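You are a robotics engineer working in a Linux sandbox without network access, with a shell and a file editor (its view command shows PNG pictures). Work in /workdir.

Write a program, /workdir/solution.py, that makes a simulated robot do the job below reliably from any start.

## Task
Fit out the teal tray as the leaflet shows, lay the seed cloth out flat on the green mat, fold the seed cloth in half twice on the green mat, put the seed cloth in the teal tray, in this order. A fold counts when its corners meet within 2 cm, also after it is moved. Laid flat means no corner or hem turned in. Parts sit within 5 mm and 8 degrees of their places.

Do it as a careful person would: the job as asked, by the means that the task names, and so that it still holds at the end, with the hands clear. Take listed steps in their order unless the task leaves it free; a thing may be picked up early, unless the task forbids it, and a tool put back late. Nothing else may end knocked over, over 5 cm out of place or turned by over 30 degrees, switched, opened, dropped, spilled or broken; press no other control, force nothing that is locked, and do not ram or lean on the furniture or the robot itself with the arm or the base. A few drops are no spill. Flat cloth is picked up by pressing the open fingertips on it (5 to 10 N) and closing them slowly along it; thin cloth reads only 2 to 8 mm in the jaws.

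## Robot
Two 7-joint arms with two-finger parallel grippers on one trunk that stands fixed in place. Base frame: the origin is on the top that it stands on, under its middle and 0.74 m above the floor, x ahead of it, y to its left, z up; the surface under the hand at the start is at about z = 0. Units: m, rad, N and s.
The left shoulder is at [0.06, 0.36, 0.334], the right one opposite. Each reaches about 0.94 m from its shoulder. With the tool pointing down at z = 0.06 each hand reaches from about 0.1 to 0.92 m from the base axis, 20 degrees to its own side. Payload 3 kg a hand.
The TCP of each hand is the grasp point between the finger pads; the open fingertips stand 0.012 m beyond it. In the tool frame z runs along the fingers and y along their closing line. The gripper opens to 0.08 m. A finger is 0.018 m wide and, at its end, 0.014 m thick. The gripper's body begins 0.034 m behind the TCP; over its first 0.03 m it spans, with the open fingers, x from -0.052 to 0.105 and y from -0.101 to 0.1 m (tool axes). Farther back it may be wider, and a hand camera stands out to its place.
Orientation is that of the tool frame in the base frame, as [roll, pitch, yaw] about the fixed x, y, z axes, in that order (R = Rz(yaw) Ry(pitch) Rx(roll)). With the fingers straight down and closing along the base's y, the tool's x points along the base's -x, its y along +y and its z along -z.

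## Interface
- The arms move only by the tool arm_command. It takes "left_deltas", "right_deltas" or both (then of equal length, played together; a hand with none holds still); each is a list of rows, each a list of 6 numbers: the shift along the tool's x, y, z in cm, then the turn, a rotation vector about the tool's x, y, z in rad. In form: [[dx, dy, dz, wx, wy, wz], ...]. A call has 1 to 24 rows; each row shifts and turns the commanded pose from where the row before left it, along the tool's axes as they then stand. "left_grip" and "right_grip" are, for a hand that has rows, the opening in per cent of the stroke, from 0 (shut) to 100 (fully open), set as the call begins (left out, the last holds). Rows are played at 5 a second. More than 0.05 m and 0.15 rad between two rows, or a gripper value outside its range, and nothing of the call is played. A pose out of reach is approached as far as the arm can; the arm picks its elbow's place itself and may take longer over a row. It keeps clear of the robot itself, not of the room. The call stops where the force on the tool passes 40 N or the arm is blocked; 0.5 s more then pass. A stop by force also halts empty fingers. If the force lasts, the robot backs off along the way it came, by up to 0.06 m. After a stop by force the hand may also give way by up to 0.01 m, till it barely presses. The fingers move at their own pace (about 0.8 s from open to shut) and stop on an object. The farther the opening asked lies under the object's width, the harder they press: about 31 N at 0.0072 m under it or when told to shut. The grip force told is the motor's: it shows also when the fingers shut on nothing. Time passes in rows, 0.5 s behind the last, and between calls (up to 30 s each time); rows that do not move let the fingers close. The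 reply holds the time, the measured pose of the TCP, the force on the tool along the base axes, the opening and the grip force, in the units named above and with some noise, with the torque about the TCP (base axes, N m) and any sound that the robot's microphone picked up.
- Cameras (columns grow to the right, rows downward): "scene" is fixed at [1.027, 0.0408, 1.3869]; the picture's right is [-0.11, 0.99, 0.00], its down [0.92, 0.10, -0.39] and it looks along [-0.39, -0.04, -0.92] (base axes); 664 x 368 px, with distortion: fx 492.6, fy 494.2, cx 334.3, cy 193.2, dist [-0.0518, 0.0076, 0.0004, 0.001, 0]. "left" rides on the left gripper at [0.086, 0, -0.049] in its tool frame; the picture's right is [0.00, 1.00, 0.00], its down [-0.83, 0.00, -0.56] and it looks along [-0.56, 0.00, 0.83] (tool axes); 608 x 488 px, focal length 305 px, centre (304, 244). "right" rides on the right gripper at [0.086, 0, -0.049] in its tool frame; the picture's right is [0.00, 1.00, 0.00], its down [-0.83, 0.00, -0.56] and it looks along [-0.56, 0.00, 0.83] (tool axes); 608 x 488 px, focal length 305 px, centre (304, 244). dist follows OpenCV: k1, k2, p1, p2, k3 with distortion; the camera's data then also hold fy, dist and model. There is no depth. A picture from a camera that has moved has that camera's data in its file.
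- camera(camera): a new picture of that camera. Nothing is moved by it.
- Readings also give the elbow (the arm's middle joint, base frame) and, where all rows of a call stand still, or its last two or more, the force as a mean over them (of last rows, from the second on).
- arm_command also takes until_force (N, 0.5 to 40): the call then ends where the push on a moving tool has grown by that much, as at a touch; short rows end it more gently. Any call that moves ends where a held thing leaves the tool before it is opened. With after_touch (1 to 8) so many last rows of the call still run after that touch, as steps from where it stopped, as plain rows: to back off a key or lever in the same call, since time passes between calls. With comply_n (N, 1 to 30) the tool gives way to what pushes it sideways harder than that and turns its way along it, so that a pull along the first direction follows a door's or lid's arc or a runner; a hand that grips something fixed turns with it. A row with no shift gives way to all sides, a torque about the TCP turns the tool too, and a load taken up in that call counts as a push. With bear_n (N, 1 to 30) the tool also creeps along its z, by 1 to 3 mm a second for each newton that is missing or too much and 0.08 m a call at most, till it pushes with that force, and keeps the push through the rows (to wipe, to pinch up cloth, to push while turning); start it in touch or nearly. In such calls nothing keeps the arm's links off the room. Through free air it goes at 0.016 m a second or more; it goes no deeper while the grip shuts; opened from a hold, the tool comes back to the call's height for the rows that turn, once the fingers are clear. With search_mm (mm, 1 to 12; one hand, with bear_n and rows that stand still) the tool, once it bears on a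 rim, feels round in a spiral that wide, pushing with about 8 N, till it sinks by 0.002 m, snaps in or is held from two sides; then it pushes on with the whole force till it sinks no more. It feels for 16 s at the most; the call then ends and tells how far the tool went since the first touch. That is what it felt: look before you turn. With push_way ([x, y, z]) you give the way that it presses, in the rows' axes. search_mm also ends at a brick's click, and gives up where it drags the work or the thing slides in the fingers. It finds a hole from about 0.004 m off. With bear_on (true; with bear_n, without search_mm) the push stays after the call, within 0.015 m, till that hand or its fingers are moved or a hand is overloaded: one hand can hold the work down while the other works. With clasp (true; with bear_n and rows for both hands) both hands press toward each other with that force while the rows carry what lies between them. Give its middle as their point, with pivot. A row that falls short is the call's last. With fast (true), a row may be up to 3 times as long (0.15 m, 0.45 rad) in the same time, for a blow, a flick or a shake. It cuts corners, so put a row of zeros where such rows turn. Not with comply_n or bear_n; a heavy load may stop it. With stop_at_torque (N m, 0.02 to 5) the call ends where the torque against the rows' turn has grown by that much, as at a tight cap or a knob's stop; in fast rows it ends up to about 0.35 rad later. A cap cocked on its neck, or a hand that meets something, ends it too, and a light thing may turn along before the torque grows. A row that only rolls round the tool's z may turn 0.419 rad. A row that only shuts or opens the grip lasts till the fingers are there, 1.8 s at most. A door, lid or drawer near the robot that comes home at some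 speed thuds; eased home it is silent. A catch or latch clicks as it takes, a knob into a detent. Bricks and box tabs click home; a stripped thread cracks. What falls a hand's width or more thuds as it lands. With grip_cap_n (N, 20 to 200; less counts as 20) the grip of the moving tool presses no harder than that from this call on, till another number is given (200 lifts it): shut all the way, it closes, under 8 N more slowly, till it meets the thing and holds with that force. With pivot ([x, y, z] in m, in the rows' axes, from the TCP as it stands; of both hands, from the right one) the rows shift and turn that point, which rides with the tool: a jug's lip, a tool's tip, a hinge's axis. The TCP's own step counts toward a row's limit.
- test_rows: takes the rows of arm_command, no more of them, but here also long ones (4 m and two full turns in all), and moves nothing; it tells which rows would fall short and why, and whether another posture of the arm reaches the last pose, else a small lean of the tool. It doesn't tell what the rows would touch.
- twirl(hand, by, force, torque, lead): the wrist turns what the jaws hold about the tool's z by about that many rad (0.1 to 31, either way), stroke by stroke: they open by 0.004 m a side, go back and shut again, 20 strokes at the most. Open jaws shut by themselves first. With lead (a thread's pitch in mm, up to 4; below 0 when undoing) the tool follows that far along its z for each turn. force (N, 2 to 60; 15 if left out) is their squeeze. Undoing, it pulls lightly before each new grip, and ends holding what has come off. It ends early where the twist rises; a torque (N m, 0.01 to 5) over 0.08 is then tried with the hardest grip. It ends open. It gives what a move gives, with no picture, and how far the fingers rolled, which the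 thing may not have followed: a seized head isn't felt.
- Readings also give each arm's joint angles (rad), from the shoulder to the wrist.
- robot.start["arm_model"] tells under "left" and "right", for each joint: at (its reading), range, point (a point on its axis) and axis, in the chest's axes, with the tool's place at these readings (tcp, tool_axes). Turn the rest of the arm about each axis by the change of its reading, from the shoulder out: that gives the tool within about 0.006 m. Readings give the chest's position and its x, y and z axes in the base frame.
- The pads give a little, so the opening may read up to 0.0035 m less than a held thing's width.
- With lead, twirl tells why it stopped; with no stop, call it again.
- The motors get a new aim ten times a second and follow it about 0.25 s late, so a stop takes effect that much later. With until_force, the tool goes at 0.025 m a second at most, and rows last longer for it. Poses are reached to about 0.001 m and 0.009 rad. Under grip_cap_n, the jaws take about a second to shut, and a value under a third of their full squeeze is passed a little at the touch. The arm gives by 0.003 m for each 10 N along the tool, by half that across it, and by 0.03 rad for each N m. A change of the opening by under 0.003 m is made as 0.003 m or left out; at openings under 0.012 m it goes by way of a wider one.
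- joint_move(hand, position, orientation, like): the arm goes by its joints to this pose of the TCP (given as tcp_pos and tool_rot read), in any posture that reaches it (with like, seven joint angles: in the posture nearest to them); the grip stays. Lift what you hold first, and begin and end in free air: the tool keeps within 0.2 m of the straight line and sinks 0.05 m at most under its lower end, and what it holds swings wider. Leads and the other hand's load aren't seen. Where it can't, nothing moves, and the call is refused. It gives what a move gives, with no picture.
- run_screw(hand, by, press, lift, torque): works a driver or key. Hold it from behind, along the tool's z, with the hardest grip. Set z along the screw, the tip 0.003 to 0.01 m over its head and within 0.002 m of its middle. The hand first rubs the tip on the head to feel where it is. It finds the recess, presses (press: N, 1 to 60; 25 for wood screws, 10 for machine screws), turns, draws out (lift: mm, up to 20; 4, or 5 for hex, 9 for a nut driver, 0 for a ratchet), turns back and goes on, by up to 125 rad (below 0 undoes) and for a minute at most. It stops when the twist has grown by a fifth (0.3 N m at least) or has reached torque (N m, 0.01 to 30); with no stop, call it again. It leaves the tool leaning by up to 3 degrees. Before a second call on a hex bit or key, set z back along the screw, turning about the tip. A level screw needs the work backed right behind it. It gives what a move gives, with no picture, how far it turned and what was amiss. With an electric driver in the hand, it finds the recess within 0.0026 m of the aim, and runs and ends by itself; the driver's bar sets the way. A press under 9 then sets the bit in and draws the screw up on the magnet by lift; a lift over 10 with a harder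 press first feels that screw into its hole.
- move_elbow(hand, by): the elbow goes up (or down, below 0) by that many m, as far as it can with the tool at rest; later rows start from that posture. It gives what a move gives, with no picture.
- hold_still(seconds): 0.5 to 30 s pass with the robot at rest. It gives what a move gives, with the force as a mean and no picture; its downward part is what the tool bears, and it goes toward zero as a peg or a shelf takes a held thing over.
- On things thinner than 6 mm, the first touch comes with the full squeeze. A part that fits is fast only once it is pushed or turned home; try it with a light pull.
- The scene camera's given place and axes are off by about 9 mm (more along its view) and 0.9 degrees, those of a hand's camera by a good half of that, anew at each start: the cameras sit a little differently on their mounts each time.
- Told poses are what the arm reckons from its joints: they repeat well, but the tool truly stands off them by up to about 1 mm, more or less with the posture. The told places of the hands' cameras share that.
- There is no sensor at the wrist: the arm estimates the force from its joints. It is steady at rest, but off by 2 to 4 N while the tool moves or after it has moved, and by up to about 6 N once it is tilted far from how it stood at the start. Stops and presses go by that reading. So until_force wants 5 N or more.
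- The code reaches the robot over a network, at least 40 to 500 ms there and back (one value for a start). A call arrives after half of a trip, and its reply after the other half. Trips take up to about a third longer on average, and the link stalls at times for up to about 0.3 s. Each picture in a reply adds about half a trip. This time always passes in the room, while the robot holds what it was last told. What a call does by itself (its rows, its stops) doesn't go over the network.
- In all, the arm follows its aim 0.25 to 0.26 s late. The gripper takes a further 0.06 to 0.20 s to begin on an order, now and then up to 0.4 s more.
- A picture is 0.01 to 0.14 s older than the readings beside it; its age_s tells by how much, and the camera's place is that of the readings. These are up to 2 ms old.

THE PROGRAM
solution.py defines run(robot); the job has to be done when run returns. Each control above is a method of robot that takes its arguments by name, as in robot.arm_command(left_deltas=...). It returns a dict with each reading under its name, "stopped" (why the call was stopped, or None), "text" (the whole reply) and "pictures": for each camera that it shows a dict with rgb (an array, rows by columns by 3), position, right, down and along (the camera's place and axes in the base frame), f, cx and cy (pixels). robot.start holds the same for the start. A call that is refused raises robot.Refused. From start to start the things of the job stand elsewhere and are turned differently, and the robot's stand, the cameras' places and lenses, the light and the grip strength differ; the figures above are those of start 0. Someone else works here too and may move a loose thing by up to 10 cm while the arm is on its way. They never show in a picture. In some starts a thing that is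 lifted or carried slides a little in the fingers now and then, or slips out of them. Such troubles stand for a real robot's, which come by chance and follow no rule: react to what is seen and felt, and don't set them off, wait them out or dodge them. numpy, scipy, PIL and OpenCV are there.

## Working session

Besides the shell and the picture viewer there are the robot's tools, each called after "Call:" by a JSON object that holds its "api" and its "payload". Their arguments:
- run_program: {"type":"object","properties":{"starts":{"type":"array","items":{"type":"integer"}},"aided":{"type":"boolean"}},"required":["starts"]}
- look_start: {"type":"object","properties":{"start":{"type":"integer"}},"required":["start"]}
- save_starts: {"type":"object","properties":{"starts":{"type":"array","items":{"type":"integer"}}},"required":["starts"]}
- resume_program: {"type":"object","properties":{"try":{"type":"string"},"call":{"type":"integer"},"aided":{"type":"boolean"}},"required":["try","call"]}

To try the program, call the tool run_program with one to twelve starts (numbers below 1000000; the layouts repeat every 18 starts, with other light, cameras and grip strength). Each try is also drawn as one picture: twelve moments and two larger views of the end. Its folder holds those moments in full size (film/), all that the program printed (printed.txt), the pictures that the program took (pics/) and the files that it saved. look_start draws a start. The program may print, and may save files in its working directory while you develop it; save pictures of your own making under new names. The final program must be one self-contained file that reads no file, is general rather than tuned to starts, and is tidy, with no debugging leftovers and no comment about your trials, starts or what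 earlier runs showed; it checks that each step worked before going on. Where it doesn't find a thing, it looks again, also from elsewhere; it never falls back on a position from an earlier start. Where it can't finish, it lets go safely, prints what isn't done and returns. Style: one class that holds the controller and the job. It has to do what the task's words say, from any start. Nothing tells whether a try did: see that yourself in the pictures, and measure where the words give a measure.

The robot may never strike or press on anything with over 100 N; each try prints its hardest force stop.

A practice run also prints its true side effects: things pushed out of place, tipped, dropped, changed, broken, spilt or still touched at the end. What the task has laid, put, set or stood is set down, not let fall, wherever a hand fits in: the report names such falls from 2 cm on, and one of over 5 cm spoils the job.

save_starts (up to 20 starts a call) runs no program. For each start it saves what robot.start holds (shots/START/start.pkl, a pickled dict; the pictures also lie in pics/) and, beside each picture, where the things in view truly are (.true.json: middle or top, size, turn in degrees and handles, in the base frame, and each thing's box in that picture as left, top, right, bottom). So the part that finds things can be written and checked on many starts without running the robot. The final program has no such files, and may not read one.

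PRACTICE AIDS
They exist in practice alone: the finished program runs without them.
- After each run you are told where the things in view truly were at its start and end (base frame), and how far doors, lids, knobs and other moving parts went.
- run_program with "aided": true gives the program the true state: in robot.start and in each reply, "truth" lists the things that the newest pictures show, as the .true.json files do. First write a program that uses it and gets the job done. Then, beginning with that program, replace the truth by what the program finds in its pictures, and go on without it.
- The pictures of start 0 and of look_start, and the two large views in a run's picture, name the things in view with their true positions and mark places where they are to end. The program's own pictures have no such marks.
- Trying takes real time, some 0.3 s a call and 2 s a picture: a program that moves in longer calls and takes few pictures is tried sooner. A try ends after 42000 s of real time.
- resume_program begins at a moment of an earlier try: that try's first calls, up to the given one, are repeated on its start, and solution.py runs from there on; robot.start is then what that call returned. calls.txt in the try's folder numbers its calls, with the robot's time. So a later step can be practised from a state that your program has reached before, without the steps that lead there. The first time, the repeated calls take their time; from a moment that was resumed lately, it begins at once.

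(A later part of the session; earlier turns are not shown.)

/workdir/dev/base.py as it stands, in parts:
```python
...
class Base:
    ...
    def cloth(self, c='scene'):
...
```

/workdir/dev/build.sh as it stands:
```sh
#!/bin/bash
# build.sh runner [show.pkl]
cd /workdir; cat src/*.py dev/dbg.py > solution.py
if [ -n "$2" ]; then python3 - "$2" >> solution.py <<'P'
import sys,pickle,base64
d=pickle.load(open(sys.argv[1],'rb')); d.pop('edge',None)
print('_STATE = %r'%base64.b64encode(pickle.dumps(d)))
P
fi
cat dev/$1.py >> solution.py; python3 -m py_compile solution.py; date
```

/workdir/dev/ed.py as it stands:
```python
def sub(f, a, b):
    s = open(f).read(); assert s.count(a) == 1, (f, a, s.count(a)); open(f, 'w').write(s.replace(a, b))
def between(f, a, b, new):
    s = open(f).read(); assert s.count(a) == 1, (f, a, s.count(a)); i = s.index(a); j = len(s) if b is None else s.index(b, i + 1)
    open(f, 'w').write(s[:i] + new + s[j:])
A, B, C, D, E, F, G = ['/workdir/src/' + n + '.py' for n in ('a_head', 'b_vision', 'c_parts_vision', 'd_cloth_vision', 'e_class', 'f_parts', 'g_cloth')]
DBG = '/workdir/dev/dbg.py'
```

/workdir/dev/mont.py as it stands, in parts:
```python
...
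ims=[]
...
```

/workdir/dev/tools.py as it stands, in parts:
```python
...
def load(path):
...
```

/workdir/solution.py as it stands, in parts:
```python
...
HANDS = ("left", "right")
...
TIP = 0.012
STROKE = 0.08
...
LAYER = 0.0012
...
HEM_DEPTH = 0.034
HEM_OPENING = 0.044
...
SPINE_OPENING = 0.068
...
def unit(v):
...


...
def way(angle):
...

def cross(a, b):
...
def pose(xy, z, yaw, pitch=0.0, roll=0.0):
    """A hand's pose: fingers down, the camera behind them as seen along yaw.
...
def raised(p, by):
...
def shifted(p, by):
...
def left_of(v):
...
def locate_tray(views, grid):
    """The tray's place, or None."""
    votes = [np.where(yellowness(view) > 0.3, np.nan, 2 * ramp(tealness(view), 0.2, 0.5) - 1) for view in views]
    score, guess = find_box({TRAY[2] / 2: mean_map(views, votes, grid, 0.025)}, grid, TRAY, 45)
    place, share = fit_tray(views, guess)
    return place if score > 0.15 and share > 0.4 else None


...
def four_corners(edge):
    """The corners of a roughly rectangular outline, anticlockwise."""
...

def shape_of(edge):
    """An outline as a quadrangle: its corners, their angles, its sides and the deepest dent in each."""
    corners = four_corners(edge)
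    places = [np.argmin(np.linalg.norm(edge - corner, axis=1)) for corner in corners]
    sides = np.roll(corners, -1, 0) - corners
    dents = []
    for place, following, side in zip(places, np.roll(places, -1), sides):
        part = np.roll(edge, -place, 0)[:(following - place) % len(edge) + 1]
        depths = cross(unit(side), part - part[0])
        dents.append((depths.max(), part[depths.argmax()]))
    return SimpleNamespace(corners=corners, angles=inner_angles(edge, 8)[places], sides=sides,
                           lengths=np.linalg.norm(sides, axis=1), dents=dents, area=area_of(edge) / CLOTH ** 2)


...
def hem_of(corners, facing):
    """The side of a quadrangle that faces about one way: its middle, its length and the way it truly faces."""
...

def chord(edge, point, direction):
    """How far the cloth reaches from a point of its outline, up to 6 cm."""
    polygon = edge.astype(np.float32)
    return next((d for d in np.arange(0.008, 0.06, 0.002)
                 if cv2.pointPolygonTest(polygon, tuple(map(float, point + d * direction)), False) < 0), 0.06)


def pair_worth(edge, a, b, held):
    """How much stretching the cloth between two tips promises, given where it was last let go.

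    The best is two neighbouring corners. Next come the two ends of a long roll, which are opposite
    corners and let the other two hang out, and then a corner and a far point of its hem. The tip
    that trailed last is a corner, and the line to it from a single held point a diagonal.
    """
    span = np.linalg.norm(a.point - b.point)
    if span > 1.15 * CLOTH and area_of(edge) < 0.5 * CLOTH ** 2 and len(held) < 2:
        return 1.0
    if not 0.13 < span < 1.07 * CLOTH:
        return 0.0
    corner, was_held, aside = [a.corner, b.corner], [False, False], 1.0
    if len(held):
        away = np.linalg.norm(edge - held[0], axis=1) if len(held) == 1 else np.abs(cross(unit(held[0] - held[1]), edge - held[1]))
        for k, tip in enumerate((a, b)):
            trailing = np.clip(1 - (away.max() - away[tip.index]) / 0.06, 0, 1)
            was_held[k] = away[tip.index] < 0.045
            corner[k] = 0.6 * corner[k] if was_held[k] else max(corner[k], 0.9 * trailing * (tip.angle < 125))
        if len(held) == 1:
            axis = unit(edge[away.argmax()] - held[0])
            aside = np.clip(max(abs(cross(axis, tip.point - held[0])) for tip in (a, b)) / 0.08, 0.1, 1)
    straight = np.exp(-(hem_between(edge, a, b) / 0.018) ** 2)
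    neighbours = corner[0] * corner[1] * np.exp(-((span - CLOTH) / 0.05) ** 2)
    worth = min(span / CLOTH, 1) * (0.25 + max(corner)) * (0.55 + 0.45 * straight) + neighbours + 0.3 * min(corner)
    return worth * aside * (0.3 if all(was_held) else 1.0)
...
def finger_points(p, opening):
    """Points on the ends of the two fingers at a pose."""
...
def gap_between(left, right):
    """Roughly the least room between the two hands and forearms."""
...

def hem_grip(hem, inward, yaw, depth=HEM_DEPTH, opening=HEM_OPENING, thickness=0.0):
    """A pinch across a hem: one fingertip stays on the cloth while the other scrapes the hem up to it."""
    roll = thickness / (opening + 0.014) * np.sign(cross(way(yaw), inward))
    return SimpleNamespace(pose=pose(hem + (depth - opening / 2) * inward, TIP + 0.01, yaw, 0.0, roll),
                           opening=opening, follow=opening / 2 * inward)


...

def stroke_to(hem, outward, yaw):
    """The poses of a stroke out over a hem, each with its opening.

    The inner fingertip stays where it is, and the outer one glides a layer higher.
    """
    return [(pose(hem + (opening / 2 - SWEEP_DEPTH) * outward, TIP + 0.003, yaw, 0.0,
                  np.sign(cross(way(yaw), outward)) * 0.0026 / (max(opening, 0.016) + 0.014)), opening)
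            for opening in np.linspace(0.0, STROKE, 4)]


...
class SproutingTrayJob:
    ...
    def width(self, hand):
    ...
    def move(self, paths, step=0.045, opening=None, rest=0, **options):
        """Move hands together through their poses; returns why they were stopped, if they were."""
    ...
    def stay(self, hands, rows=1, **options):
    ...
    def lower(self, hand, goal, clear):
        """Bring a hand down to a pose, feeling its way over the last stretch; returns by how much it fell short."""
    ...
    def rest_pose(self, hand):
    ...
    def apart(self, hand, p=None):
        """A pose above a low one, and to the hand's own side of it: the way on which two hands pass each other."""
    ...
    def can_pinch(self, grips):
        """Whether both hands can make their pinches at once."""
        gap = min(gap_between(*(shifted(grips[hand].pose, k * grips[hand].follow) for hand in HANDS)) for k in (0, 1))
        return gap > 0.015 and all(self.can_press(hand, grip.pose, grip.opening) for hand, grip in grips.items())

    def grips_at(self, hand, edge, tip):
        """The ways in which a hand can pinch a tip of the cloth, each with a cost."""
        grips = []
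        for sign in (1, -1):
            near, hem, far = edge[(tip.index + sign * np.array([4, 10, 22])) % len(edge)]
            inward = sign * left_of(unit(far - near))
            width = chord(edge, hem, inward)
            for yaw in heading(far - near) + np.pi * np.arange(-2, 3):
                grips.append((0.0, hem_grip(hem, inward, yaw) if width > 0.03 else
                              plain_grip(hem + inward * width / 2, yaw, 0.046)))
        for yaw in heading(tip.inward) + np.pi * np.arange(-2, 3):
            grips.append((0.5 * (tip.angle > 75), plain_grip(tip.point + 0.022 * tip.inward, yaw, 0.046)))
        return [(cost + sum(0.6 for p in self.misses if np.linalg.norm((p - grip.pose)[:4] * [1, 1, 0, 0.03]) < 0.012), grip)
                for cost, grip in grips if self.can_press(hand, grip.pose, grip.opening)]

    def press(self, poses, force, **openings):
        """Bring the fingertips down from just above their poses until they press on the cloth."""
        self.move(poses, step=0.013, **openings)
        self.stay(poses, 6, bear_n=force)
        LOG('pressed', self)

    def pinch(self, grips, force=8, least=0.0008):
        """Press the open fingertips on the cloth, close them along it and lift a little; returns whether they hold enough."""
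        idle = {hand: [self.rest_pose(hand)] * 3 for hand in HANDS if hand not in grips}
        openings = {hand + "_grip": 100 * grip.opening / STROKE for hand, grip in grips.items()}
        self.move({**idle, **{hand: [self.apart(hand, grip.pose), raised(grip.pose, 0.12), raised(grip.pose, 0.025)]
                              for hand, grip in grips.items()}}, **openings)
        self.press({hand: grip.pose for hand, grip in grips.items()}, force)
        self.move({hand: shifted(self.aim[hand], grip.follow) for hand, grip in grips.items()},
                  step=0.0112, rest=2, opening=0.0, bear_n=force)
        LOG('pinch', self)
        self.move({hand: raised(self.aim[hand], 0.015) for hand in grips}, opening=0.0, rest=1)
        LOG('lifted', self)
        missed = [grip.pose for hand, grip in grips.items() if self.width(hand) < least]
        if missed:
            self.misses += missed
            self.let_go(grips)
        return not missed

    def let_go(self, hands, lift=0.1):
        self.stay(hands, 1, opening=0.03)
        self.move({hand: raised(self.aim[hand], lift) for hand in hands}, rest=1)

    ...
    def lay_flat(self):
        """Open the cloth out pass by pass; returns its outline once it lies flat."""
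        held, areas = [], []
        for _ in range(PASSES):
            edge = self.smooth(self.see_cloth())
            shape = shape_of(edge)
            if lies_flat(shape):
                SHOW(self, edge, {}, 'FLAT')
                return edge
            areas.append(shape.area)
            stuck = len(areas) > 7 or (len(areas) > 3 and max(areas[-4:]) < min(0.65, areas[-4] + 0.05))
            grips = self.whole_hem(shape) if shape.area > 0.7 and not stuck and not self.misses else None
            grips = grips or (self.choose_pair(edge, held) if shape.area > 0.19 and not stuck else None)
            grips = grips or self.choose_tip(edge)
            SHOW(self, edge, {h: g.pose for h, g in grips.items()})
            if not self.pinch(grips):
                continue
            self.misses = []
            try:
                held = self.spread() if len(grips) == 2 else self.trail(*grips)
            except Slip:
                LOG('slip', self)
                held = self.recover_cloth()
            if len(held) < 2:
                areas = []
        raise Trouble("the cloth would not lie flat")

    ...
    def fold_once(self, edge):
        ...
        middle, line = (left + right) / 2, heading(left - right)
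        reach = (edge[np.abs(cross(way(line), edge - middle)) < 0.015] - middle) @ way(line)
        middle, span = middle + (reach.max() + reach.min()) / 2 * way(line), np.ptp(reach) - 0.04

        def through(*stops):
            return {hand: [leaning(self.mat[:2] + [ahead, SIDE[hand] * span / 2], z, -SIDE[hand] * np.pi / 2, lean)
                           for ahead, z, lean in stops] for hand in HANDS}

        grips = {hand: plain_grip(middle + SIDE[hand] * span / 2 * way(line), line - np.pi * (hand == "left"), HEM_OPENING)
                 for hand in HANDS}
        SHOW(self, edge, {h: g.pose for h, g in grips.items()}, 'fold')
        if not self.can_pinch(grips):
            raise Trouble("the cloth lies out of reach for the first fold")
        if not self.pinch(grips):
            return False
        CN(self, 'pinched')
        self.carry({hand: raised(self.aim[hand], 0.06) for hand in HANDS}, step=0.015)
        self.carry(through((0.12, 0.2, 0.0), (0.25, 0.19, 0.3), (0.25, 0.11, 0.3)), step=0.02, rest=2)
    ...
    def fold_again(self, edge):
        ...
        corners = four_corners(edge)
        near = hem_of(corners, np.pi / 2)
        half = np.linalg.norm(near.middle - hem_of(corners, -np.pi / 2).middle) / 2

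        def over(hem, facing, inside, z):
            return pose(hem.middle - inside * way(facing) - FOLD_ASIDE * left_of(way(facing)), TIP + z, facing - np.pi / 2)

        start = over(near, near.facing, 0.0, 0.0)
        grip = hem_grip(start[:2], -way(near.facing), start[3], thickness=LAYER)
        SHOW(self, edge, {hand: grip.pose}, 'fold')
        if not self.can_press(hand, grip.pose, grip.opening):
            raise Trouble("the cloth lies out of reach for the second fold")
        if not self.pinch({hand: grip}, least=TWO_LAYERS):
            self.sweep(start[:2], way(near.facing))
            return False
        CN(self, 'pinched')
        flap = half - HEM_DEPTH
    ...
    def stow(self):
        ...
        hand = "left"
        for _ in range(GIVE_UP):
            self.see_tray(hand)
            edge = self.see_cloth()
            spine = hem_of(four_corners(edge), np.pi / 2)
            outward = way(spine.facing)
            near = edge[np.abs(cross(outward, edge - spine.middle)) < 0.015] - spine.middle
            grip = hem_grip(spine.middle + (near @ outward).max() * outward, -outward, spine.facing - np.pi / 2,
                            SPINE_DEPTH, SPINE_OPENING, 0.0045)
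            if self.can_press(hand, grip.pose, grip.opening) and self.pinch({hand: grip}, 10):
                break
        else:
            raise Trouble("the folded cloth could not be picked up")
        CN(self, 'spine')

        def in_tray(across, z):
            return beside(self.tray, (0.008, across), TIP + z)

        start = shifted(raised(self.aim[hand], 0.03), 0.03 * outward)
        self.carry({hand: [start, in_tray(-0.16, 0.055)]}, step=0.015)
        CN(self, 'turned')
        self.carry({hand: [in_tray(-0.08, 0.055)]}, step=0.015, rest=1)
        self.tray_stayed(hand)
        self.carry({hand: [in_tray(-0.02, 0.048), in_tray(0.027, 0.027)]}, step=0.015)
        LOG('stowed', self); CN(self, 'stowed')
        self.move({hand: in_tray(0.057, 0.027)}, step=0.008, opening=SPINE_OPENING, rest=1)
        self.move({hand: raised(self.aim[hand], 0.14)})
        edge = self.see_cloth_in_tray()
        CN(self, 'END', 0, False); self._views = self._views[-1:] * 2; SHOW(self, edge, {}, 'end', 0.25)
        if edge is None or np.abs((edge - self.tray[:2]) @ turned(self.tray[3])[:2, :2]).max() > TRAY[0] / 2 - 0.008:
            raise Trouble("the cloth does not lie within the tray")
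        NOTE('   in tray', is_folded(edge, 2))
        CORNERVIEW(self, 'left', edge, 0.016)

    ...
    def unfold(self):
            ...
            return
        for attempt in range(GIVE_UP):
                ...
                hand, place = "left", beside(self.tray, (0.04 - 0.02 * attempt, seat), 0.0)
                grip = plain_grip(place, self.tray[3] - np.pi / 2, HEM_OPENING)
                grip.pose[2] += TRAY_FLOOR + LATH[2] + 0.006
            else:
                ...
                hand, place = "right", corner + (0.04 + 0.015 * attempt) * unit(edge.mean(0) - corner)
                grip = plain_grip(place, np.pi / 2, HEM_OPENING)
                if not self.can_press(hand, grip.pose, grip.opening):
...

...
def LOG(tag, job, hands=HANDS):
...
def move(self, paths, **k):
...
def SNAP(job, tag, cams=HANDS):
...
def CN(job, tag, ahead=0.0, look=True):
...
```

```bash
cd /workdir && cat > dev/t_f1.py <<'E'
import sys,glob,pickle,re,numpy as np
sys.path.insert(0,'/workdir')
import solution as S
for d in sorted(sum([glob.glob('runs/%s_*'%n) for n in sys.argv[1:]],[])):
    L=open(d+'/log.txt').read().split('\n')
    for i,l in enumerate(L):
        m=re.match(r'show (\d+) fold area (\S+)',l)
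        if m and float(m.group(2))>0.8:
            p=pickle.load(open(d+'/show_%02d.pkl'%int(m.group(1)),'rb'))
            c=np.array(p['truth'][0]['own_corners'])
            out=d[5:]
            nxt=[x for x in L[i:i+16] if 'CN FOLDED' in x or 'CN MISSED' in x][:1]
            lif=[x for x in L[i:i+8] if 'lifted' in x][:1]
            if not nxt: continue
            f=np.array(eval(nxt[0].split()[2]))
            ws=re.findall(r'w(-?[\d.]+)',lif[0])
            for k,h in enumerate(S.HANDS):
                P=p['poses'][h]; o=np.argsort(np.linalg.norm(c[:,:2]-P[:2],axis=1))[:2]; o=o[np.argsort(c[o,0])]
                u=S.unit(c[o[1],:2]-c[o[0],:2])
                out+=' | %s rear %.0f front %.0f z %d %d w%s -> %s z%s'%(h[0],(P[:2]-c[o[0],:2])@u*1000,(c[o[1],:2]-P[:2])@u*1000,*(c[o,2]*1000),ws[k],(f[o[1]]-f[o[0]])[:2],f[o,2])
            print(out,'MISS' if 'MISSED' in nxt[0] else '')
E
python3 dev/t_f1.py 052 053 054
```

```text
052_start0 | l rear 151 front 155 z 3 1 w2.4 -> [ 3 -3] z[1 2] | r rear 145 front 155 z 14 1 w2.9 -> [ 0 -6] z[5 5] 
052_start11 | l rear 159 front 158 z 5 1 w2.4 -> [4 4] z[1 2] | r rear 152 front 155 z 14 1 w2.4 -> [6 2] z[2 1] 
052_start13 | l rear 153 front 157 z 5 2 w2.3 -> [ 4 -5] z[1 2] | r rear 155 front 156 z 1 1 w2.3 -> [ 5 -6] z[2 4] 
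052_start14 | l rear 152 front 158 z 12 1 w2.3 -> [21  1] z[1 2] | r rear 152 front 155 z 12 14 w2.3 -> [ 11 -21] z[ 1 22] 
052_start2 | l rear 148 front 149 z 17 1 w2.5 -> [3 3] z[1 5] | r rear 145 front 150 z 17 6 w2.5 -> [36  4] z[1 2] 
052_start3 | l rear 150 front 156 z 14 1 w2.3 -> [  7 -12] z[1 4] | r rear 155 front 158 z 10 1 w3.1 -> [  5 -26] z[1 1] 
052_start4 | l rear 150 front 156 z 15 1 w2.4 -> [266  23] z[15  1] | r rear 156 front 157 z 1 1 w0.0 -> [313  18] z[1 1] 
052_start4 | l rear 130 front 137 z 15 1 w3.1 -> [1 5] z[1 2] | r rear 156 front 157 z 1 1 w2.9 -> [7 1] z[1 2] 
052_start5 | l rear 150 front 157 z 13 1 w2.4 -> [31 -6] z[1 1] | r rear 152 front 158 z 4 1 w2.4 -> [ 5 -6] z[1 2] 
052_start7 | l rear 156 front 159 z 4 1 w2.7 -> [33 -3] z[1 1] | r rear 155 front 159 z 3 1 w2.3 -> [34  0] z[1 1] 
052_start9 | l rear 149 front 155 z 16 3 w2.3 -> [ 4 -9] z[1 4] | r rear 151 front 160 z 10 1 w2.3 -> [6 0] z[1 2] 
053_start1 | l rear 148 front 157 z 17 2 w0.0 -> [308   0] z[17  2] | r rear 153 front 156 z 15 5 w3.0 -> [270  -9] z[15  5] MISS
053_start1 | l rear 149 front 159 z 17 2 w2.7 -> [ 0 -6] z[1 9] | r rear 132 front 138 z 15 5 w3.0 -> [ 1 -6] z[1 7] 
053_start10 | l rear 149 front 154 z 15 7 w2.4 -> [-1  2] z[ 1 10] | r rear 149 front 151 z 17 13 w2.6 -> [-2 10] z[ 1 15] 
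053_start11 | l rear 151 front 155 z 16 1 w3.0 -> [  0 -10] z[1 2] | r rear 148 front 155 z 15 1 w2.7 -> [-2 -9] z[1 2] 
053_start14 | l rear 150 front 155 z 10 1 w2.3 -> [-1 -2] z[1 3] | r rear 148 front 159 z 12 2 w2.9 -> [ 1 -2] z[1 7] 
053_start15 | l rear 148 front 156 z 16 2 w2.5 -> [ 0 -5] z[1 3] | r rear 156 front 160 z 6 3 w2.5 -> [ 0 -2] z[1 5] 
053_start16 | l rear 152 front 156 z 12 1 w2.5 -> [-1 -9] z[1 3] | r rear 152 front 154 z 1 2 w3.1 -> [ 0 -4] z[3 6] 
053_start17 | l rear 146 front 154 z 16 1 w2.4 -> [1 2] z[1 2] | r rear 147 front 147 z 17 21 w2.9 -> [-5 15] z[ 1 22] 
053_start2 | l rear 147 front 151 z 15 6 w2.5 -> [2 3] z[1 2] | r rear 148 front 152 z 15 3 w2.5 -> [0 7] z[1 4] 
053_start4 | l rear 149 front 157 z 11 1 w2.4 -> [-1  9] z[1 1] | r rear 151 front 160 z 15 1 w2.4 -> [19 10] z[1 2] 
053_start6 | l rear 149 front 154 z 18 1 w2.5 -> [265  21] z[18  1] | r rear 152 front 154 z 1 10 w0.0 -> [309  25] z[ 1 10] MISS
053_start6 | l rear 131 front 135 z 18 1 w3.1 -> [ 0 -1] z[1 3] | r rear 154 front 156 z 1 10 w2.5 -> [-4  5] z[ 7 14] 
053_start7 | l rear 137 front 151 z 19 5 w2.3 -> [-16  13] z[1 8] | r rear 157 front 155 z 1 5 w2.3 -> [-2 16] z[4 6] 
053_start8 | l rear 155 front 156 z 6 1 w2.5 -> [ -2 -14] z[1 3] | r rear 144 front 153 z 11 1 w2.7 -> [-19 -14] z[10  1] 
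054_start0 | l rear 146 front 153 z 15 1 w2.5 -> [0 3] z[1 2] | r rear 152 front 157 z 3 1 w2.7 -> [0 9] z[1 3] 
054_start10 | l rear 148 front 155 z 14 1 w0.0 -> [306   2] z[14  1] | r rear 146 front 153 z 17 1 w2.2 -> [257  -9] z[17  4] MISS
054_start10 | l rear 150 front 156 z 14 1 w2.4 -> [  1 -13] z[3 7] | r rear 124 front 133 z 17 4 w2.6 -> [-12 -15] z[1 3] 
054_start11 | l rear 151 front 152 z 16 4 w2.4 -> [254  26] z[16  4] | r rear 146 front 148 z 18 8 w0.0 -> [270  27] z[18  5] MISS
054_start11 | l rear 126 front 129 z 16 4 w2.7 -> [17 -5] z[1 4] | r rear 134 front 137 z 18 5 w2.4 -> [-35  -8] z[1 7] 
054_start13 | l rear 152 front 151 z 7 2 w2.3 -> [  0 -10] z[3 5] | r rear 154 front 159 z 1 1 w2.3 -> [ 1 -8] z[1 1] 
054_start14 | l rear 152 front 158 z 13 1 w2.9 -> [275  -6] z[12  1] | r rear 146 front 157 z 17 1 w0.0 -> [288  -5] z[17  1] MISS
054_start14 | l rear 135 front 140 z 12 1 w2.7 -> [-1 -5] z[1 3] | r rear 139 front 149 z 17 1 w2.3 -> [-1 -2] z[1 2] 
054_start17 | l rear 138 front 152 z 20 1 w2.4 -> [-33  23] z[1 1] | r rear 151 front 154 z 1 1 w2.6 -> [ 7 25] z[10  7] 
054_start2 | l rear 149 front 153 z 14 8 w2.5 -> [0 1] z[ 1 11] | r rear 154 front 154 z 4 6 w2.5 -> [-3  3] z[ 1 11] 
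054_start3 | l rear 145 front 151 z 15 5 w2.6 -> [246  27] z[15  3] | r rear 153 front 152 z 7 1 w0.0 -> [282  31] z[4 1] MISS
054_start3 | l rear 120 front 128 z 15 3 w3.4 -> [1 3] z[1 8] | r rear 142 front 141 z 4 1 w2.3 -> [-26  -1] z[1 4] 
054_start5 | l rear 147 front 158 z 9 2 w2.4 -> [ 3 -1] z[6 7] | r rear 148 front 159 z 13 1 w2.4 -> [1 0] z[1 3] 
```

```bash
cd /workdir && cat > dev/t_f2.py <<'E'
import sys,glob,pickle,re,numpy as np
sys.path.insert(0,'/workdir')
import solution as S
for d in sorted(sum([glob.glob('runs/%s_*'%n) for n in sys.argv[1:]],[])):
    L=open(d+'/log.txt').read().split('\n')
    for i,l in enumerate(L):
        m=re.match(r'show (\d+) fold area (\S+)',l)
        if m and float(m.group(2))>0.8:
            p=pickle.load(open(d+'/show_%02d.pkl'%int(m.group(1)),'rb'))
            c=np.array(p['truth'][0]['own_corners'])*1000
            nxt=[x for x in L[i:i+16] if 'CN FOLDED' in x or 'CN MISSED' in x][:1]
            up=[x for x in L[i:i+10] if 'CN up' in x][:1]
            if not nxt: continue
            f=np.array(eval(nxt[0].split()[2]))
            o=np.argsort(c[:,0]); r=o[:2][np.argsort(-c[o[:2],1])]; fr=o[2:][np.argsort(-c[o[2:],1])]
            v=S.unit(c[fr[0],:2]-c[fr[1],:2]); u=-S.left_of(v)
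            sh=(c[fr,:2]-c[r,:2])@v
            e=p['edge']*1000; mid=c[fr,:2].mean(0); a=(e-mid)@u; b=(e-mid)@v
            prof=lambda side:[int(round(np.median(a[(abs(b-y)<8)&side]))) for y in (135,90,45,0,-45,-90,-135)]
            hang=np.array(eval(up[0].split()[2])) if up else f*0
            print(d[5:].replace('start',''),'shear',np.round(sh),'hang',(hang[fr]-hang[r])[:,1],'->',(f[fr]-f[r])[:,1] if 'FOLDED' in nxt[0] else 'M','front',prof(a>-100),'rear',prof(a<-200))
            break
E
python3 dev/t_f2.py 053 054
```

```text
053_1 shear [  0. -13.] hang [0 0] -> M front [1, 1, 2, 2, 2, 1, 0] rear [-311, -310, -310, -311, -313, -313, -311]
053_10 shear [ 4. 10.] hang [ 5 10] -> [ 2 10] front [1, 2, 2, 1, 1, 0, 2] rear [-308, -312, -314, -315, -315, -314, -309]
053_11 shear [-7. -8.] hang [ -9 -14] -> [-10  -9] front [0, 1, 1, 0, 0, 0, -3] rear [-307, -308, -310, -313, -314, -312, -308]
053_14 shear [ -6. -14.] hang [-1 -3] -> [-2 -2] front [0, 0, 2, 1, 1, 0, -2] rear [-310, -310, -310, -312, -312, -311, -307]
053_15 shear [-4. -5.] hang [-5 -7] -> [-5 -2] front [0, 0, -1, -1, -2, -2, -2] rear [-312, -316, -317, -316, -316, -316, -318]
053_16 shear [-7. -3.] hang [-12  -7] -> [-9 -4] front [-1, 2, 2, 2, 1, 1, -1] rear [-312, -313, -309, -308, -310, -312, -309]
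053_17 shear [11. 21.] hang [ 6 19] -> [ 2 15] front [-1, 1, 2, 3, 4, 5, 5] rear [-304, -312, -312, -311, -310, -308, -304]
053_2 shear [7. 5.] hang [7 7] -> [3 7] front [1, 2, 2, 3, 1, 1, -1] rear [-301, -305, -307, -305, -305, -303, -300]
053_4 shear [  4. -10.] hang [15  6] -> [ 9 10] front [-1, 0, 0, -1, -2, -3, -2] rear [-310, -309, -309, -311, -314, -312, -315]
053_6 shear [3. 2.] hang [0 0] -> M front [2, 0, 1, 2, 2, 2, 2] rear [-308, -313, -312, -310, -310, -311, -311]
053_7 shear [15.  9.] hang [21 12] -> [13 16] front [2, 2, 2, 2, 3, 2, 0] rear [-302, -309, -313, -311, -309, -310, -310]
053_8 shear [ -3. -10.] hang [-17 -16] -> [-14 -14] front [1, 3, 0, 2, 3, 0, 0] rear [-311, -311, -310, -309, -309, -309, -304]
054_0 shear [ 5. 10.] hang [7 9] -> [3 9] front [-2, -2, -3, -1, -2, -2, -4] rear [-303, -309, -312, -312, -311, -311, -310]
054_10 shear [ -4. -10.] hang [0 0] -> M front [0, 0, 1, 2, 3, 3, 2] rear [-305, -307, -307, -308, -308, -307, -304]
054_11 shear [10.  8.] hang [0 0] -> M front [2, 3, 3, 4, 4, 3, 3] rear [-304, -310, -310, -310, -305, -307, -301]
054_13 shear [-11. -27.] hang [ -9 -11] -> [-10  -8] front [0, 2, 3, 4, 4, 2, 0] rear [-305, -308, -307, -307, -308, -310, -276]
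054_14 shear [-5. -4.] hang [0 0] -> M front [-2, -1, -1, -1, -1, -2, -2] rear [-312, -316, -317, -317, -318, -316, -312]
054_17 shear [11.  4.] hang [27 25] -> [23 25] front [0, 0, 3, 2, 3, 2, 1] rear [-304, -314, -314, -314, -313, -312, -313]
054_2 shear [ 4. -1.] hang [ 4 -1] -> [1 3] front [2, 2, 2, 2, 2, 2, 2] rear [-309, -313, -313, -311, -311, -311, -309]
054_3 shear [10.  5.] hang [0 0] -> M front [1, -1, -2, -2, -1, 0, 1] rear [-302, -308, -309, -308, -308, -307, -305]
054_5 shear [29. -5.] hang [15 -2] -> [-1  0] front [-4, -2, 0, 1, 1, -1, -2] rear [-247, -312, -311, -313, -313, -312, -314]
```

```bash
cd /workdir && for s in 053_start4 053_start7 053_start8 054_start17 053_start15; do echo "== $s"; grep -E "CN (pinched|up|laid|FOLDED)|corners" runs/$s/log.txt | grep -B1 -A3 -m1 "CN pinched" | cut -c1-130; done; python3 dev/mont.py v/a.png 4 0.8 $(for s in 053_start4 053_start7 053_start8 054_start17; do n=$(grep -m1 -E "^show [0-9]+ fold" runs/$s/log.txt | cut -d' ' -f2); printf "runs/$s/show_%02d.png " $n; done)
```

```text
== 053_start4
   corners [[377, -106, 15], [688, -118, 1], [690, 199, 1], [384, 197, 11]] sides [303. 312. 317. 306.] 0.98 0.016
   CN pinched [[411,-120,14],[669,-119,1],[673,199,1],[399,188,11]] pairs 258 274 all 413 0.029
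   CN up [[744,-108,-22],[769,-102,-40],[766,215,-37],[742,200,-37]] pairs 28 31 all 324 0.113
   CN laid [[598,-113,1],[617,-102,2],[614,214,1],[615,204,1]] pairs 10 22 all 327 0.026
   CN FOLDED [[598,-112,1],[617,-102,2],[614,213,1],[615,204,1]] pairs 9 21 all 325 0.015
== 053_start7
   corners [[688, 71, 5], [400, 57, 19], [375, -246, 1], [687, -238, 5]] sides [309. 289. 305. 312.] 0.97 0.019
   CN pinched [[660,79,4],[423,60,19],[394,-247,1],[671,-234,5]] pairs 238 277 all 421 0.027
   CN up [[752,66,-29],[731,45,-22],[764,-256,-43],[767,-244,-37]] pairs 14 31 all 323 0.113
   CN laid [[593,73,6],[613,60,1],[615,-256,4],[613,-240,6]] pairs 16 24 all 330 0.024
   CN FOLDED [[602,69,8],[618,56,1],[615,-256,4],[613,-240,6]] pairs 16 22 all 325 0.016
== 053_start8
   corners [[669, -179, 1], [376, -133, 11], [399, 171, 6], [707, 130, 1]] sides [311. 297. 305. 311.] 0.97 0.015
   CN pinched [[632,-184,1],[394,-139,10],[415,170,6],[687,123,1]] pairs 242 276 all 415 0.029
   CN up [[757,-161,-14],[755,-145,-34],[749,161,-45],[761,144,-38]] pairs 22 26 all 324 0.113
   CN laid [[593,-162,1],[612,-149,10],[616,165,1],[613,151,3]] pairs 14 25 all 328 0.025
   CN FOLDED [[600,-158,1],[619,-144,10],[615,165,1],[613,151,3]] pairs 14 25 all 323 0.018
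== 054_start17
   corners [[394, -98, 1], [699, -83, 1], [688, 232, 1], [398, 211, 20]] sides [310. 305. 315. 291.] 0.98 0.02
   CN pinched [[410,-100,1],[685,-80,1],[665,236,1],[409,210,20]] pairs 258 276 all 422 0.025
   CN up [[768,-114,-37],[779,-89,-40],[755,222,-19],[739,195,-43]] pairs 27 40 all 337 0.109
   CN laid [[609,-115,9],[616,-90,7],[598,223,1],[632,200,1]] pairs 26 41 all 338 0.021
   CN FOLDED [[609,-115,10],[616,-90,7],[599,223,1],[632,200,1]] pairs 26 40 all 338 0.017
== 053_start15
   corners [[706, -136, 3], [390, -151, 6], [382, 161, 16], [686, 176, 2]] sides [313. 316. 312. 305.] 0.99 0.016
   CN pinched [[686,-140,3],[406,-149,5],[401,162,15],[670,174,1]] pairs 270 280 all 417 0.028
   CN up [[779,-154,-42],[756,-147,-44],[759,164,-41],[774,159,-42]] pairs 16 24 all 319 0.113
   CN laid [[616,-151,4],[616,-149,1],[614,167,1],[615,162,3]] pairs 4 5 all 318 0.025
   CN FOLDED [[616,-151,5],[616,-149,1],[615,167,1],[615,162,3]] pairs 4 5 all 318 0.012
```

View /workdir/v/a.png

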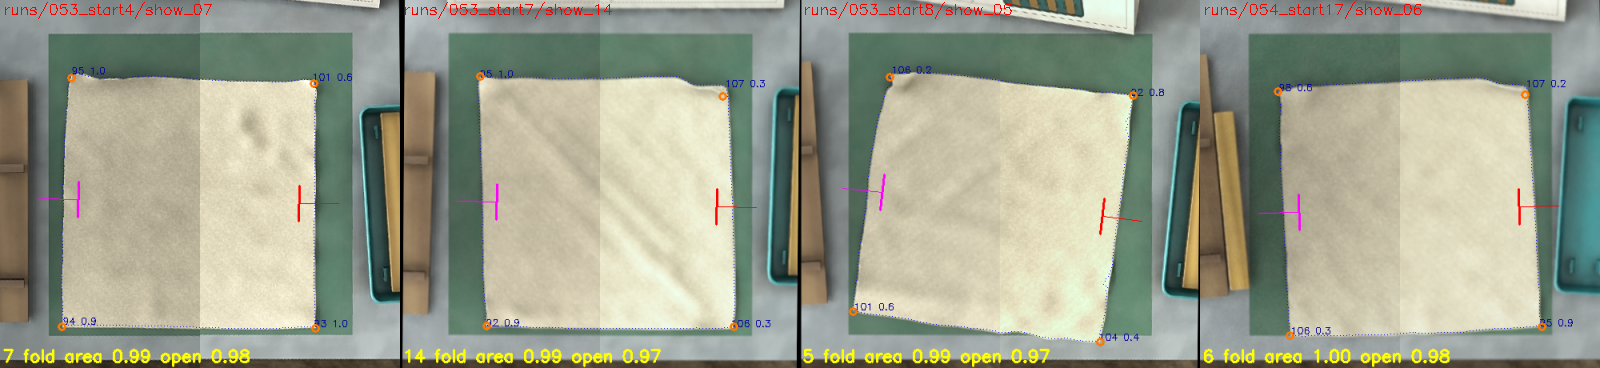

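```bash
cd /workdir && python3 dev/mont.py v/a.png 2 0.75 runs/053_start{1,2,6,11,14,16}/corner_01.png
```

```text
(no output)
```

View /workdir/v/a.png

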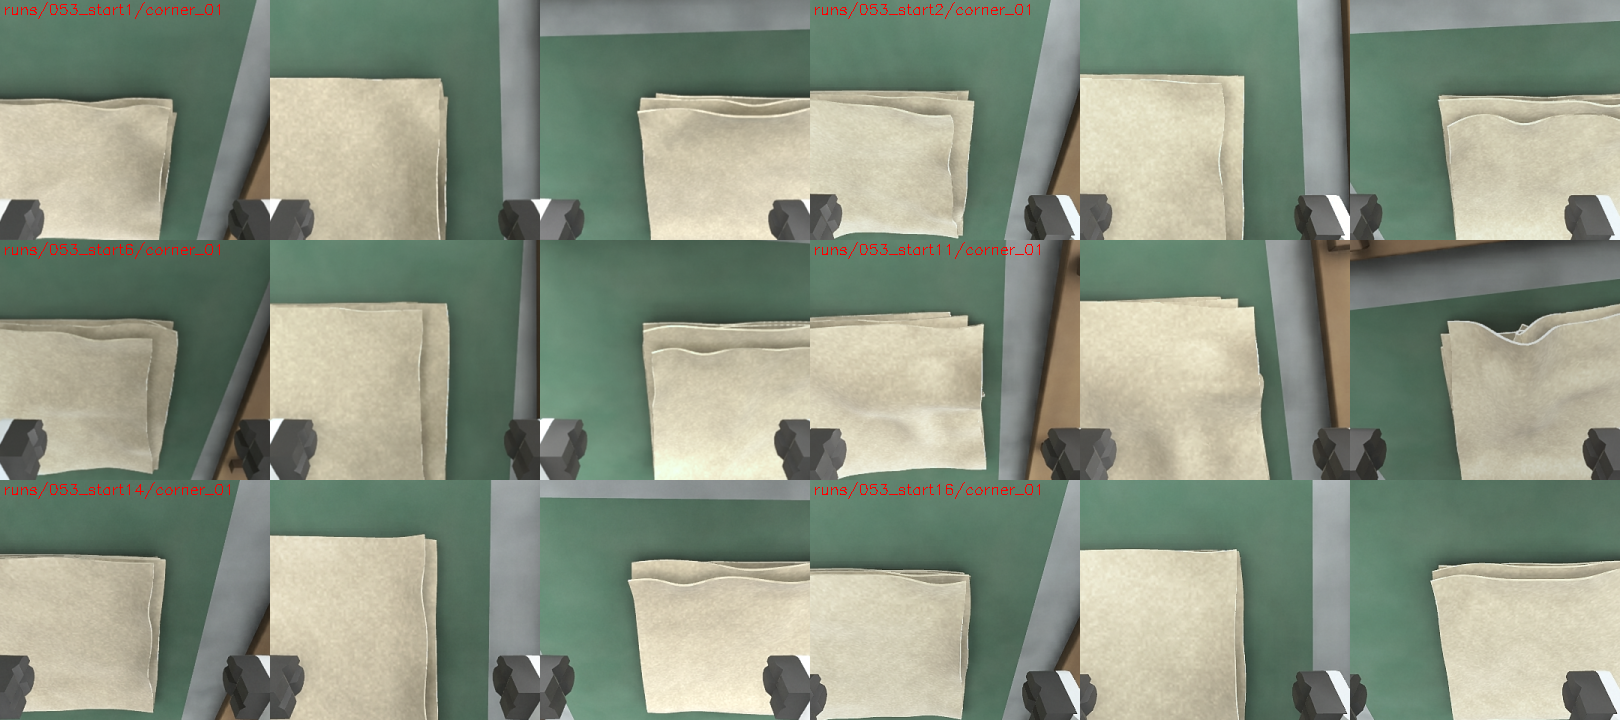

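```bash
cd /workdir && cp -r src dev/old/src_054 && cat > /tmp/e.py <<'E'
import sys; sys.path.insert(0,'/workdir/dev')
from ed import *
between(E,'def hem_grip(','def stroke_to(','''def tilt(inward, yaw, thickness, opening):
    """The roll that has the inner fingertip so much higher than the outer one."""
    return np.sign(cross(way(yaw), inward)) * thickness / (max(opening, 0.016) + 0.014)


def closing(opening):
    """The openings by which the jaws close slowly."""
    return [*np.linspace(opening, 0.013, round(opening / 0.009)), 0.0]


def hem_grip(hem, inward, yaw, depth=HEM_DEPTH, opening=HEM_OPENING, thickness=0.0, drag=0.0):
    """A pinch across a hem: one fingertip stays on the cloth, or drags it a little, while the other scrapes the hem up to it."""
    stages = [(pose(hem + (depth - gap / 2 + drag * (1 - gap / opening)) * inward, TIP + 0.01, yaw, 0.0,
                    tilt(inward, yaw, thickness, gap)), gap) for gap in closing(opening)]
    return SimpleNamespace(pose=stages[0][0], opening=opening, stages=stages, astride=False)


def plain_grip(point, yaw, edge=None):
    """A pinch that gathers the cloth from both sides; it is astride where both fingertips stand beside the cloth."""
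    p = pose(point, TIP + 0.01, yaw)
    astride = edge is not None and not any(encloses(edge, tip) for tip in finger_points(p, HEM_OPENING + 0.006))
    return SimpleNamespace(pose=p, opening=HEM_OPENING, stages=[(p, gap) for gap in closing(HEM_OPENING)], astride=astride)


''')
sub(E,'''TIP + 0.003, yaw, 0.0,
                  np.sign(cross(way(yaw), outward)) * 0.0026 / (max(opening, 0.016) + 0.014)), opening)
            for opening''','''TIP + 0.003, yaw, 0.0, tilt(-outward, yaw, -0.0026, opening)), opening)
            for opening''')
between(D,'def chord(','def pair_worth(','''def encloses(edge, point):
    return cv2.pointPolygonTest(edge.astype(np.float32), (float(point[0]), float(point[1])), False) >= 0


def chord(edge, point, direction):
    """How far the cloth reaches from a point of its outline, up to 6 cm."""
    return next((d for d in np.arange(0.008, 0.06, 0.002) if not encloses(edge, point + d * direction)), 0.06)


''')
sub(D,'def shape_of(edge):','''def hem_crossings(edge):
    """Where the straight lines of a rectangular outline's sides cross; unlike its corners, these don't curl."""
    corners, lines = four_corners(edge), []
    for a, b in zip(corners, np.roll(corners, -1, 0)):
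        off = edge - (a + b) / 2
        side = edge[(np.abs(off @ unit(b - a)) < 0.42 * np.linalg.norm(b - a)) & (np.abs(cross(unit(b - a), off)) < 0.025)]
        *along, x, y = cv2.fitLine(1000 * np.vstack([a, side, b]).astype(np.float32), cv2.DIST_HUBER, 0, 0.01, 0.001).ravel()
        lines.append([*left_of(along), left_of(along) @ [x, y] / 1000])
    pairs = np.stack([np.roll(lines, 1, 0), lines], 1)
    return np.linalg.solve(pairs[..., :2], pairs[..., 2:])[..., 0]


def shape_of(edge):''')
sub(C,'return place if score > 0.15 and share > 0.4 else None','return place if score > -0.45 and share > 0.4 else None')
sub(G,'''gap = min(gap_between(*(shifted(grips[hand].pose, k * grips[hand].follow) for hand in HANDS)) for k in (0, 1))''',
'''gap = min(gap_between(*(grips[hand].stages[k][0] for hand in HANDS)) for k in (0, -1))''')
sub(G,'plain_grip(hem + inward * width / 2, yaw, 0.046)','plain_grip(hem + inward * width / 2, yaw, edge)')
sub(G,'plain_grip(tip.point + 0.022 * tip.inward, yaw, 0.046)','plain_grip(tip.point + 0.022 * tip.inward, yaw, edge)')
between(G,'    def pinch(self','    def let_go(','''    def gather(self, grips, force):
        """Press the open fingertips on the cloth, close them slowly along it and lift a little."""
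        pressing = {hand: grip for hand, grip in grips.items() if not grip.astride}
        for hand in grips.keys() - pressing.keys():
            self.lower(hand, raised(grips[hand].pose, -0.0088), 0.008)
            self.stay([hand], 1, opening=0.0)
        if pressing:
            self.press({hand: grip.pose for hand, grip in pressing.items()}, force)
        for stage in zip(*(grip.stages[1:] for grip in pressing.values())):
            if self.move({hand: pose(p, self.aim[hand][2], *p[3:]) for hand, (p, _) in zip(pressing, stage)}, step=0.0112, rest=1,
                         bear_n=force, **{hand + "_grip": 100 * gap / STROKE for hand, (_, gap) in zip(pressing, stage)}):
                break
        LOG('pinch', self)
        self.move({hand: raised(self.aim[hand], 0.015) for hand in grips}, opening=0.0, rest=1)
        LOG('lifted', self)

    def pinch(self, grips, force=8, least=0.0008, tries=1):
        """Pinch the cloth up with one hand or both; returns whether they hold enough of it."""
        self.move({hand: [self.apart(hand, grips[hand].pose), raised(grips[hand].pose, 0.12)] if hand in grips
                   else [self.rest_pose(hand)] * 2 for hand in HANDS})
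        missed = grips
        for _ in range(tries):
            self.move({hand: raised(grip.pose, 0.025) for hand, grip in missed.items()}, rest=1,
                      **{hand + "_grip": 100 * grip.opening / STROKE for hand, grip in missed.items()})
            self.gather(missed, force)
            missed = {hand: grip for hand, grip in grips.items() if self.width(hand) < least}
            if not missed:
                return True
        self.misses += [grip.pose for grip in missed.values()]
        self.let_go(grips)
        return False

''')
sub(G,'''    def press(self, poses, force, **openings):''','''    def press(self, poses, force):''')
sub(G,'''self.move(poses, step=0.013, **openings)''','''self.move(poses, step=0.013)''')
sub(G,'''        corners = four_corners(edge)
        left, right = (hem_of''','''        corners = hem_crossings(edge)
        left, right = (hem_of''')
sub(G,'''line - np.pi * (hand == "left"), HEM_OPENING)
                 for hand in HANDS}''','''line - np.pi * (hand == "left")) for hand in HANDS}''')
sub(G,'''        if not self.pinch(grips):
            return False
        CN(self, 'pinched')''','''        if not self.pinch(grips, tries=3):
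            return False
        CN(self, 'pinched')''')
sub(G,'start[3], thickness=LAYER)','start[3], thickness=0.0016)')
sub(G,'SPINE_DEPTH, SPINE_OPENING, 0.0045)','SPINE_DEPTH, SPINE_OPENING, 0.004, 0.009)')
sub(G,"CN(self, 'spine')","CN(self, 'spine'); SNAP(self, 'spine', [hand])")
sub(G,"CN(self, 'stowed')","CN(self, 'stowed'); SNAP(self, 'stowed', [hand])")
sub(G,"        self.move({hand: raised(self.aim[hand], 0.14)})\n","        CN(self, 'opened'); SNAP(self, 'opened', [hand])\n        self.move({hand: raised(self.aim[hand], 0.14)})\n")
sub(G,'plain_grip(place, self.tray[3] - np.pi / 2, HEM_OPENING)','plain_grip(place, self.tray[3] - np.pi / 2)')
sub(G,'plain_grip(place, np.pi / 2, HEM_OPENING)','plain_grip(place, np.pi / 2)')
E
python3 /tmp/e.py && grep -n "follow\|LAYER" src/*.py; dev/build.sh r_all && cat > dev/t_f3.py <<'E'
import sys,glob,pickle,re,numpy as np
sys.path.insert(0,'/workdir')
import solution as S
print(S.closing(0.044),S.closing(0.068))
for d in sorted(sum([glob.glob('runs/%s_*'%n) for n in sys.argv[1:]],[])):
    for l in open(d+'/log.txt'):
        m=re.match(r'show (\d+) fold area (\S+)',l)
        if m and float(m.group(2))>0.8:
            p=pickle.load(open(d+'/show_%02d.pkl'%int(m.group(1)),'rb'))
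            print(d[5:],[np.round(1000*(S.hem_of(S.hem_crossings(p['edge']),f).middle-S.hem_of(S.four_corners(p['edge']),f).middle))[0] for f in (1.57,-1.57)],end='; '); break
E
python3 dev/t_f3.py 053 054
```

```text
src/a_head.py:30:LAYER = 0.0012
src/a_head.py:56:TWO_LAYERS = 0.003
src/d_cloth_vision.py:131:    for place, following, side in zip(places, np.roll(places, -1), sides):
src/d_cloth_vision.py:132:        part = np.roll(edge, -place, 0)[:(following - place) % len(edge) + 1]
src/g_cloth.py:305:        if not self.pinch({hand: grip}, least=TWO_LAYERS):
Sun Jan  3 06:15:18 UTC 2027
[np.float64(0.044), np.float64(0.03625), np.float64(0.028499999999999998), np.float64(0.020749999999999998), np.float64(0.013), 0.0] [np.float64(0.068), np.float64(0.06014285714285715), np.float64(0.05228571428571429), np.float64(0.04442857142857143), np.float64(0.036571428571428574), np.float64(0.02871428571428572), np.float64(0.02085714285714286), np.float64(0.013), 0.0]
053_start1 [np.float64(3.0), np.float64(0.0)]; 053_start10 [np.float64(-2.0), np.float64(-5.0)]; 053_start11 [np.float64(2.0), np.float64(-3.0)]; 053_start14 [np.float64(2.0), np.float64(2.0)]; 053_start15 [np.float64(-1.0), np.float64(1.0)]; 053_start16 [np.float64(2.0), np.float64(-2.0)]; 053_start17 [np.float64(-3.0), np.float64(-4.0)]; 053_start2 [np.float64(-3.0), np.float64(2.0)]; 053_start4 [np.float64(3.0), np.float64(1.0)]; 053_start6 [np.float64(-2.0), np.float64(1.0)]; 053_start7 [np.float64(-4.0), np.float64(1.0)]; 053_start8 [np.float64(3.0), np.float64(-2.0)]; 054_start0 [np.float64(-4.0), np.float64(1.0)]; 054_start10 [np.float64(2.0), np.float64(-0.0)]; 054_start11 [np.float64(-3.0), np.float64(-1.0)]; 054_start13 [np.float64(0.0), np.float64(5.0)]; 054_start14 [np.float64(-0.0), np.float64(-3.0)];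 054_start17 [np.float64(-6.0), np.float64(-0.0)]; 054_start2 [np.float64(-2.0), np.float64(0.0)]; 054_start3 [np.float64(-6.0), np.float64(-0.0)]; 054_start5 [np.float64(0.0), np.float64(2.0)]; 
```

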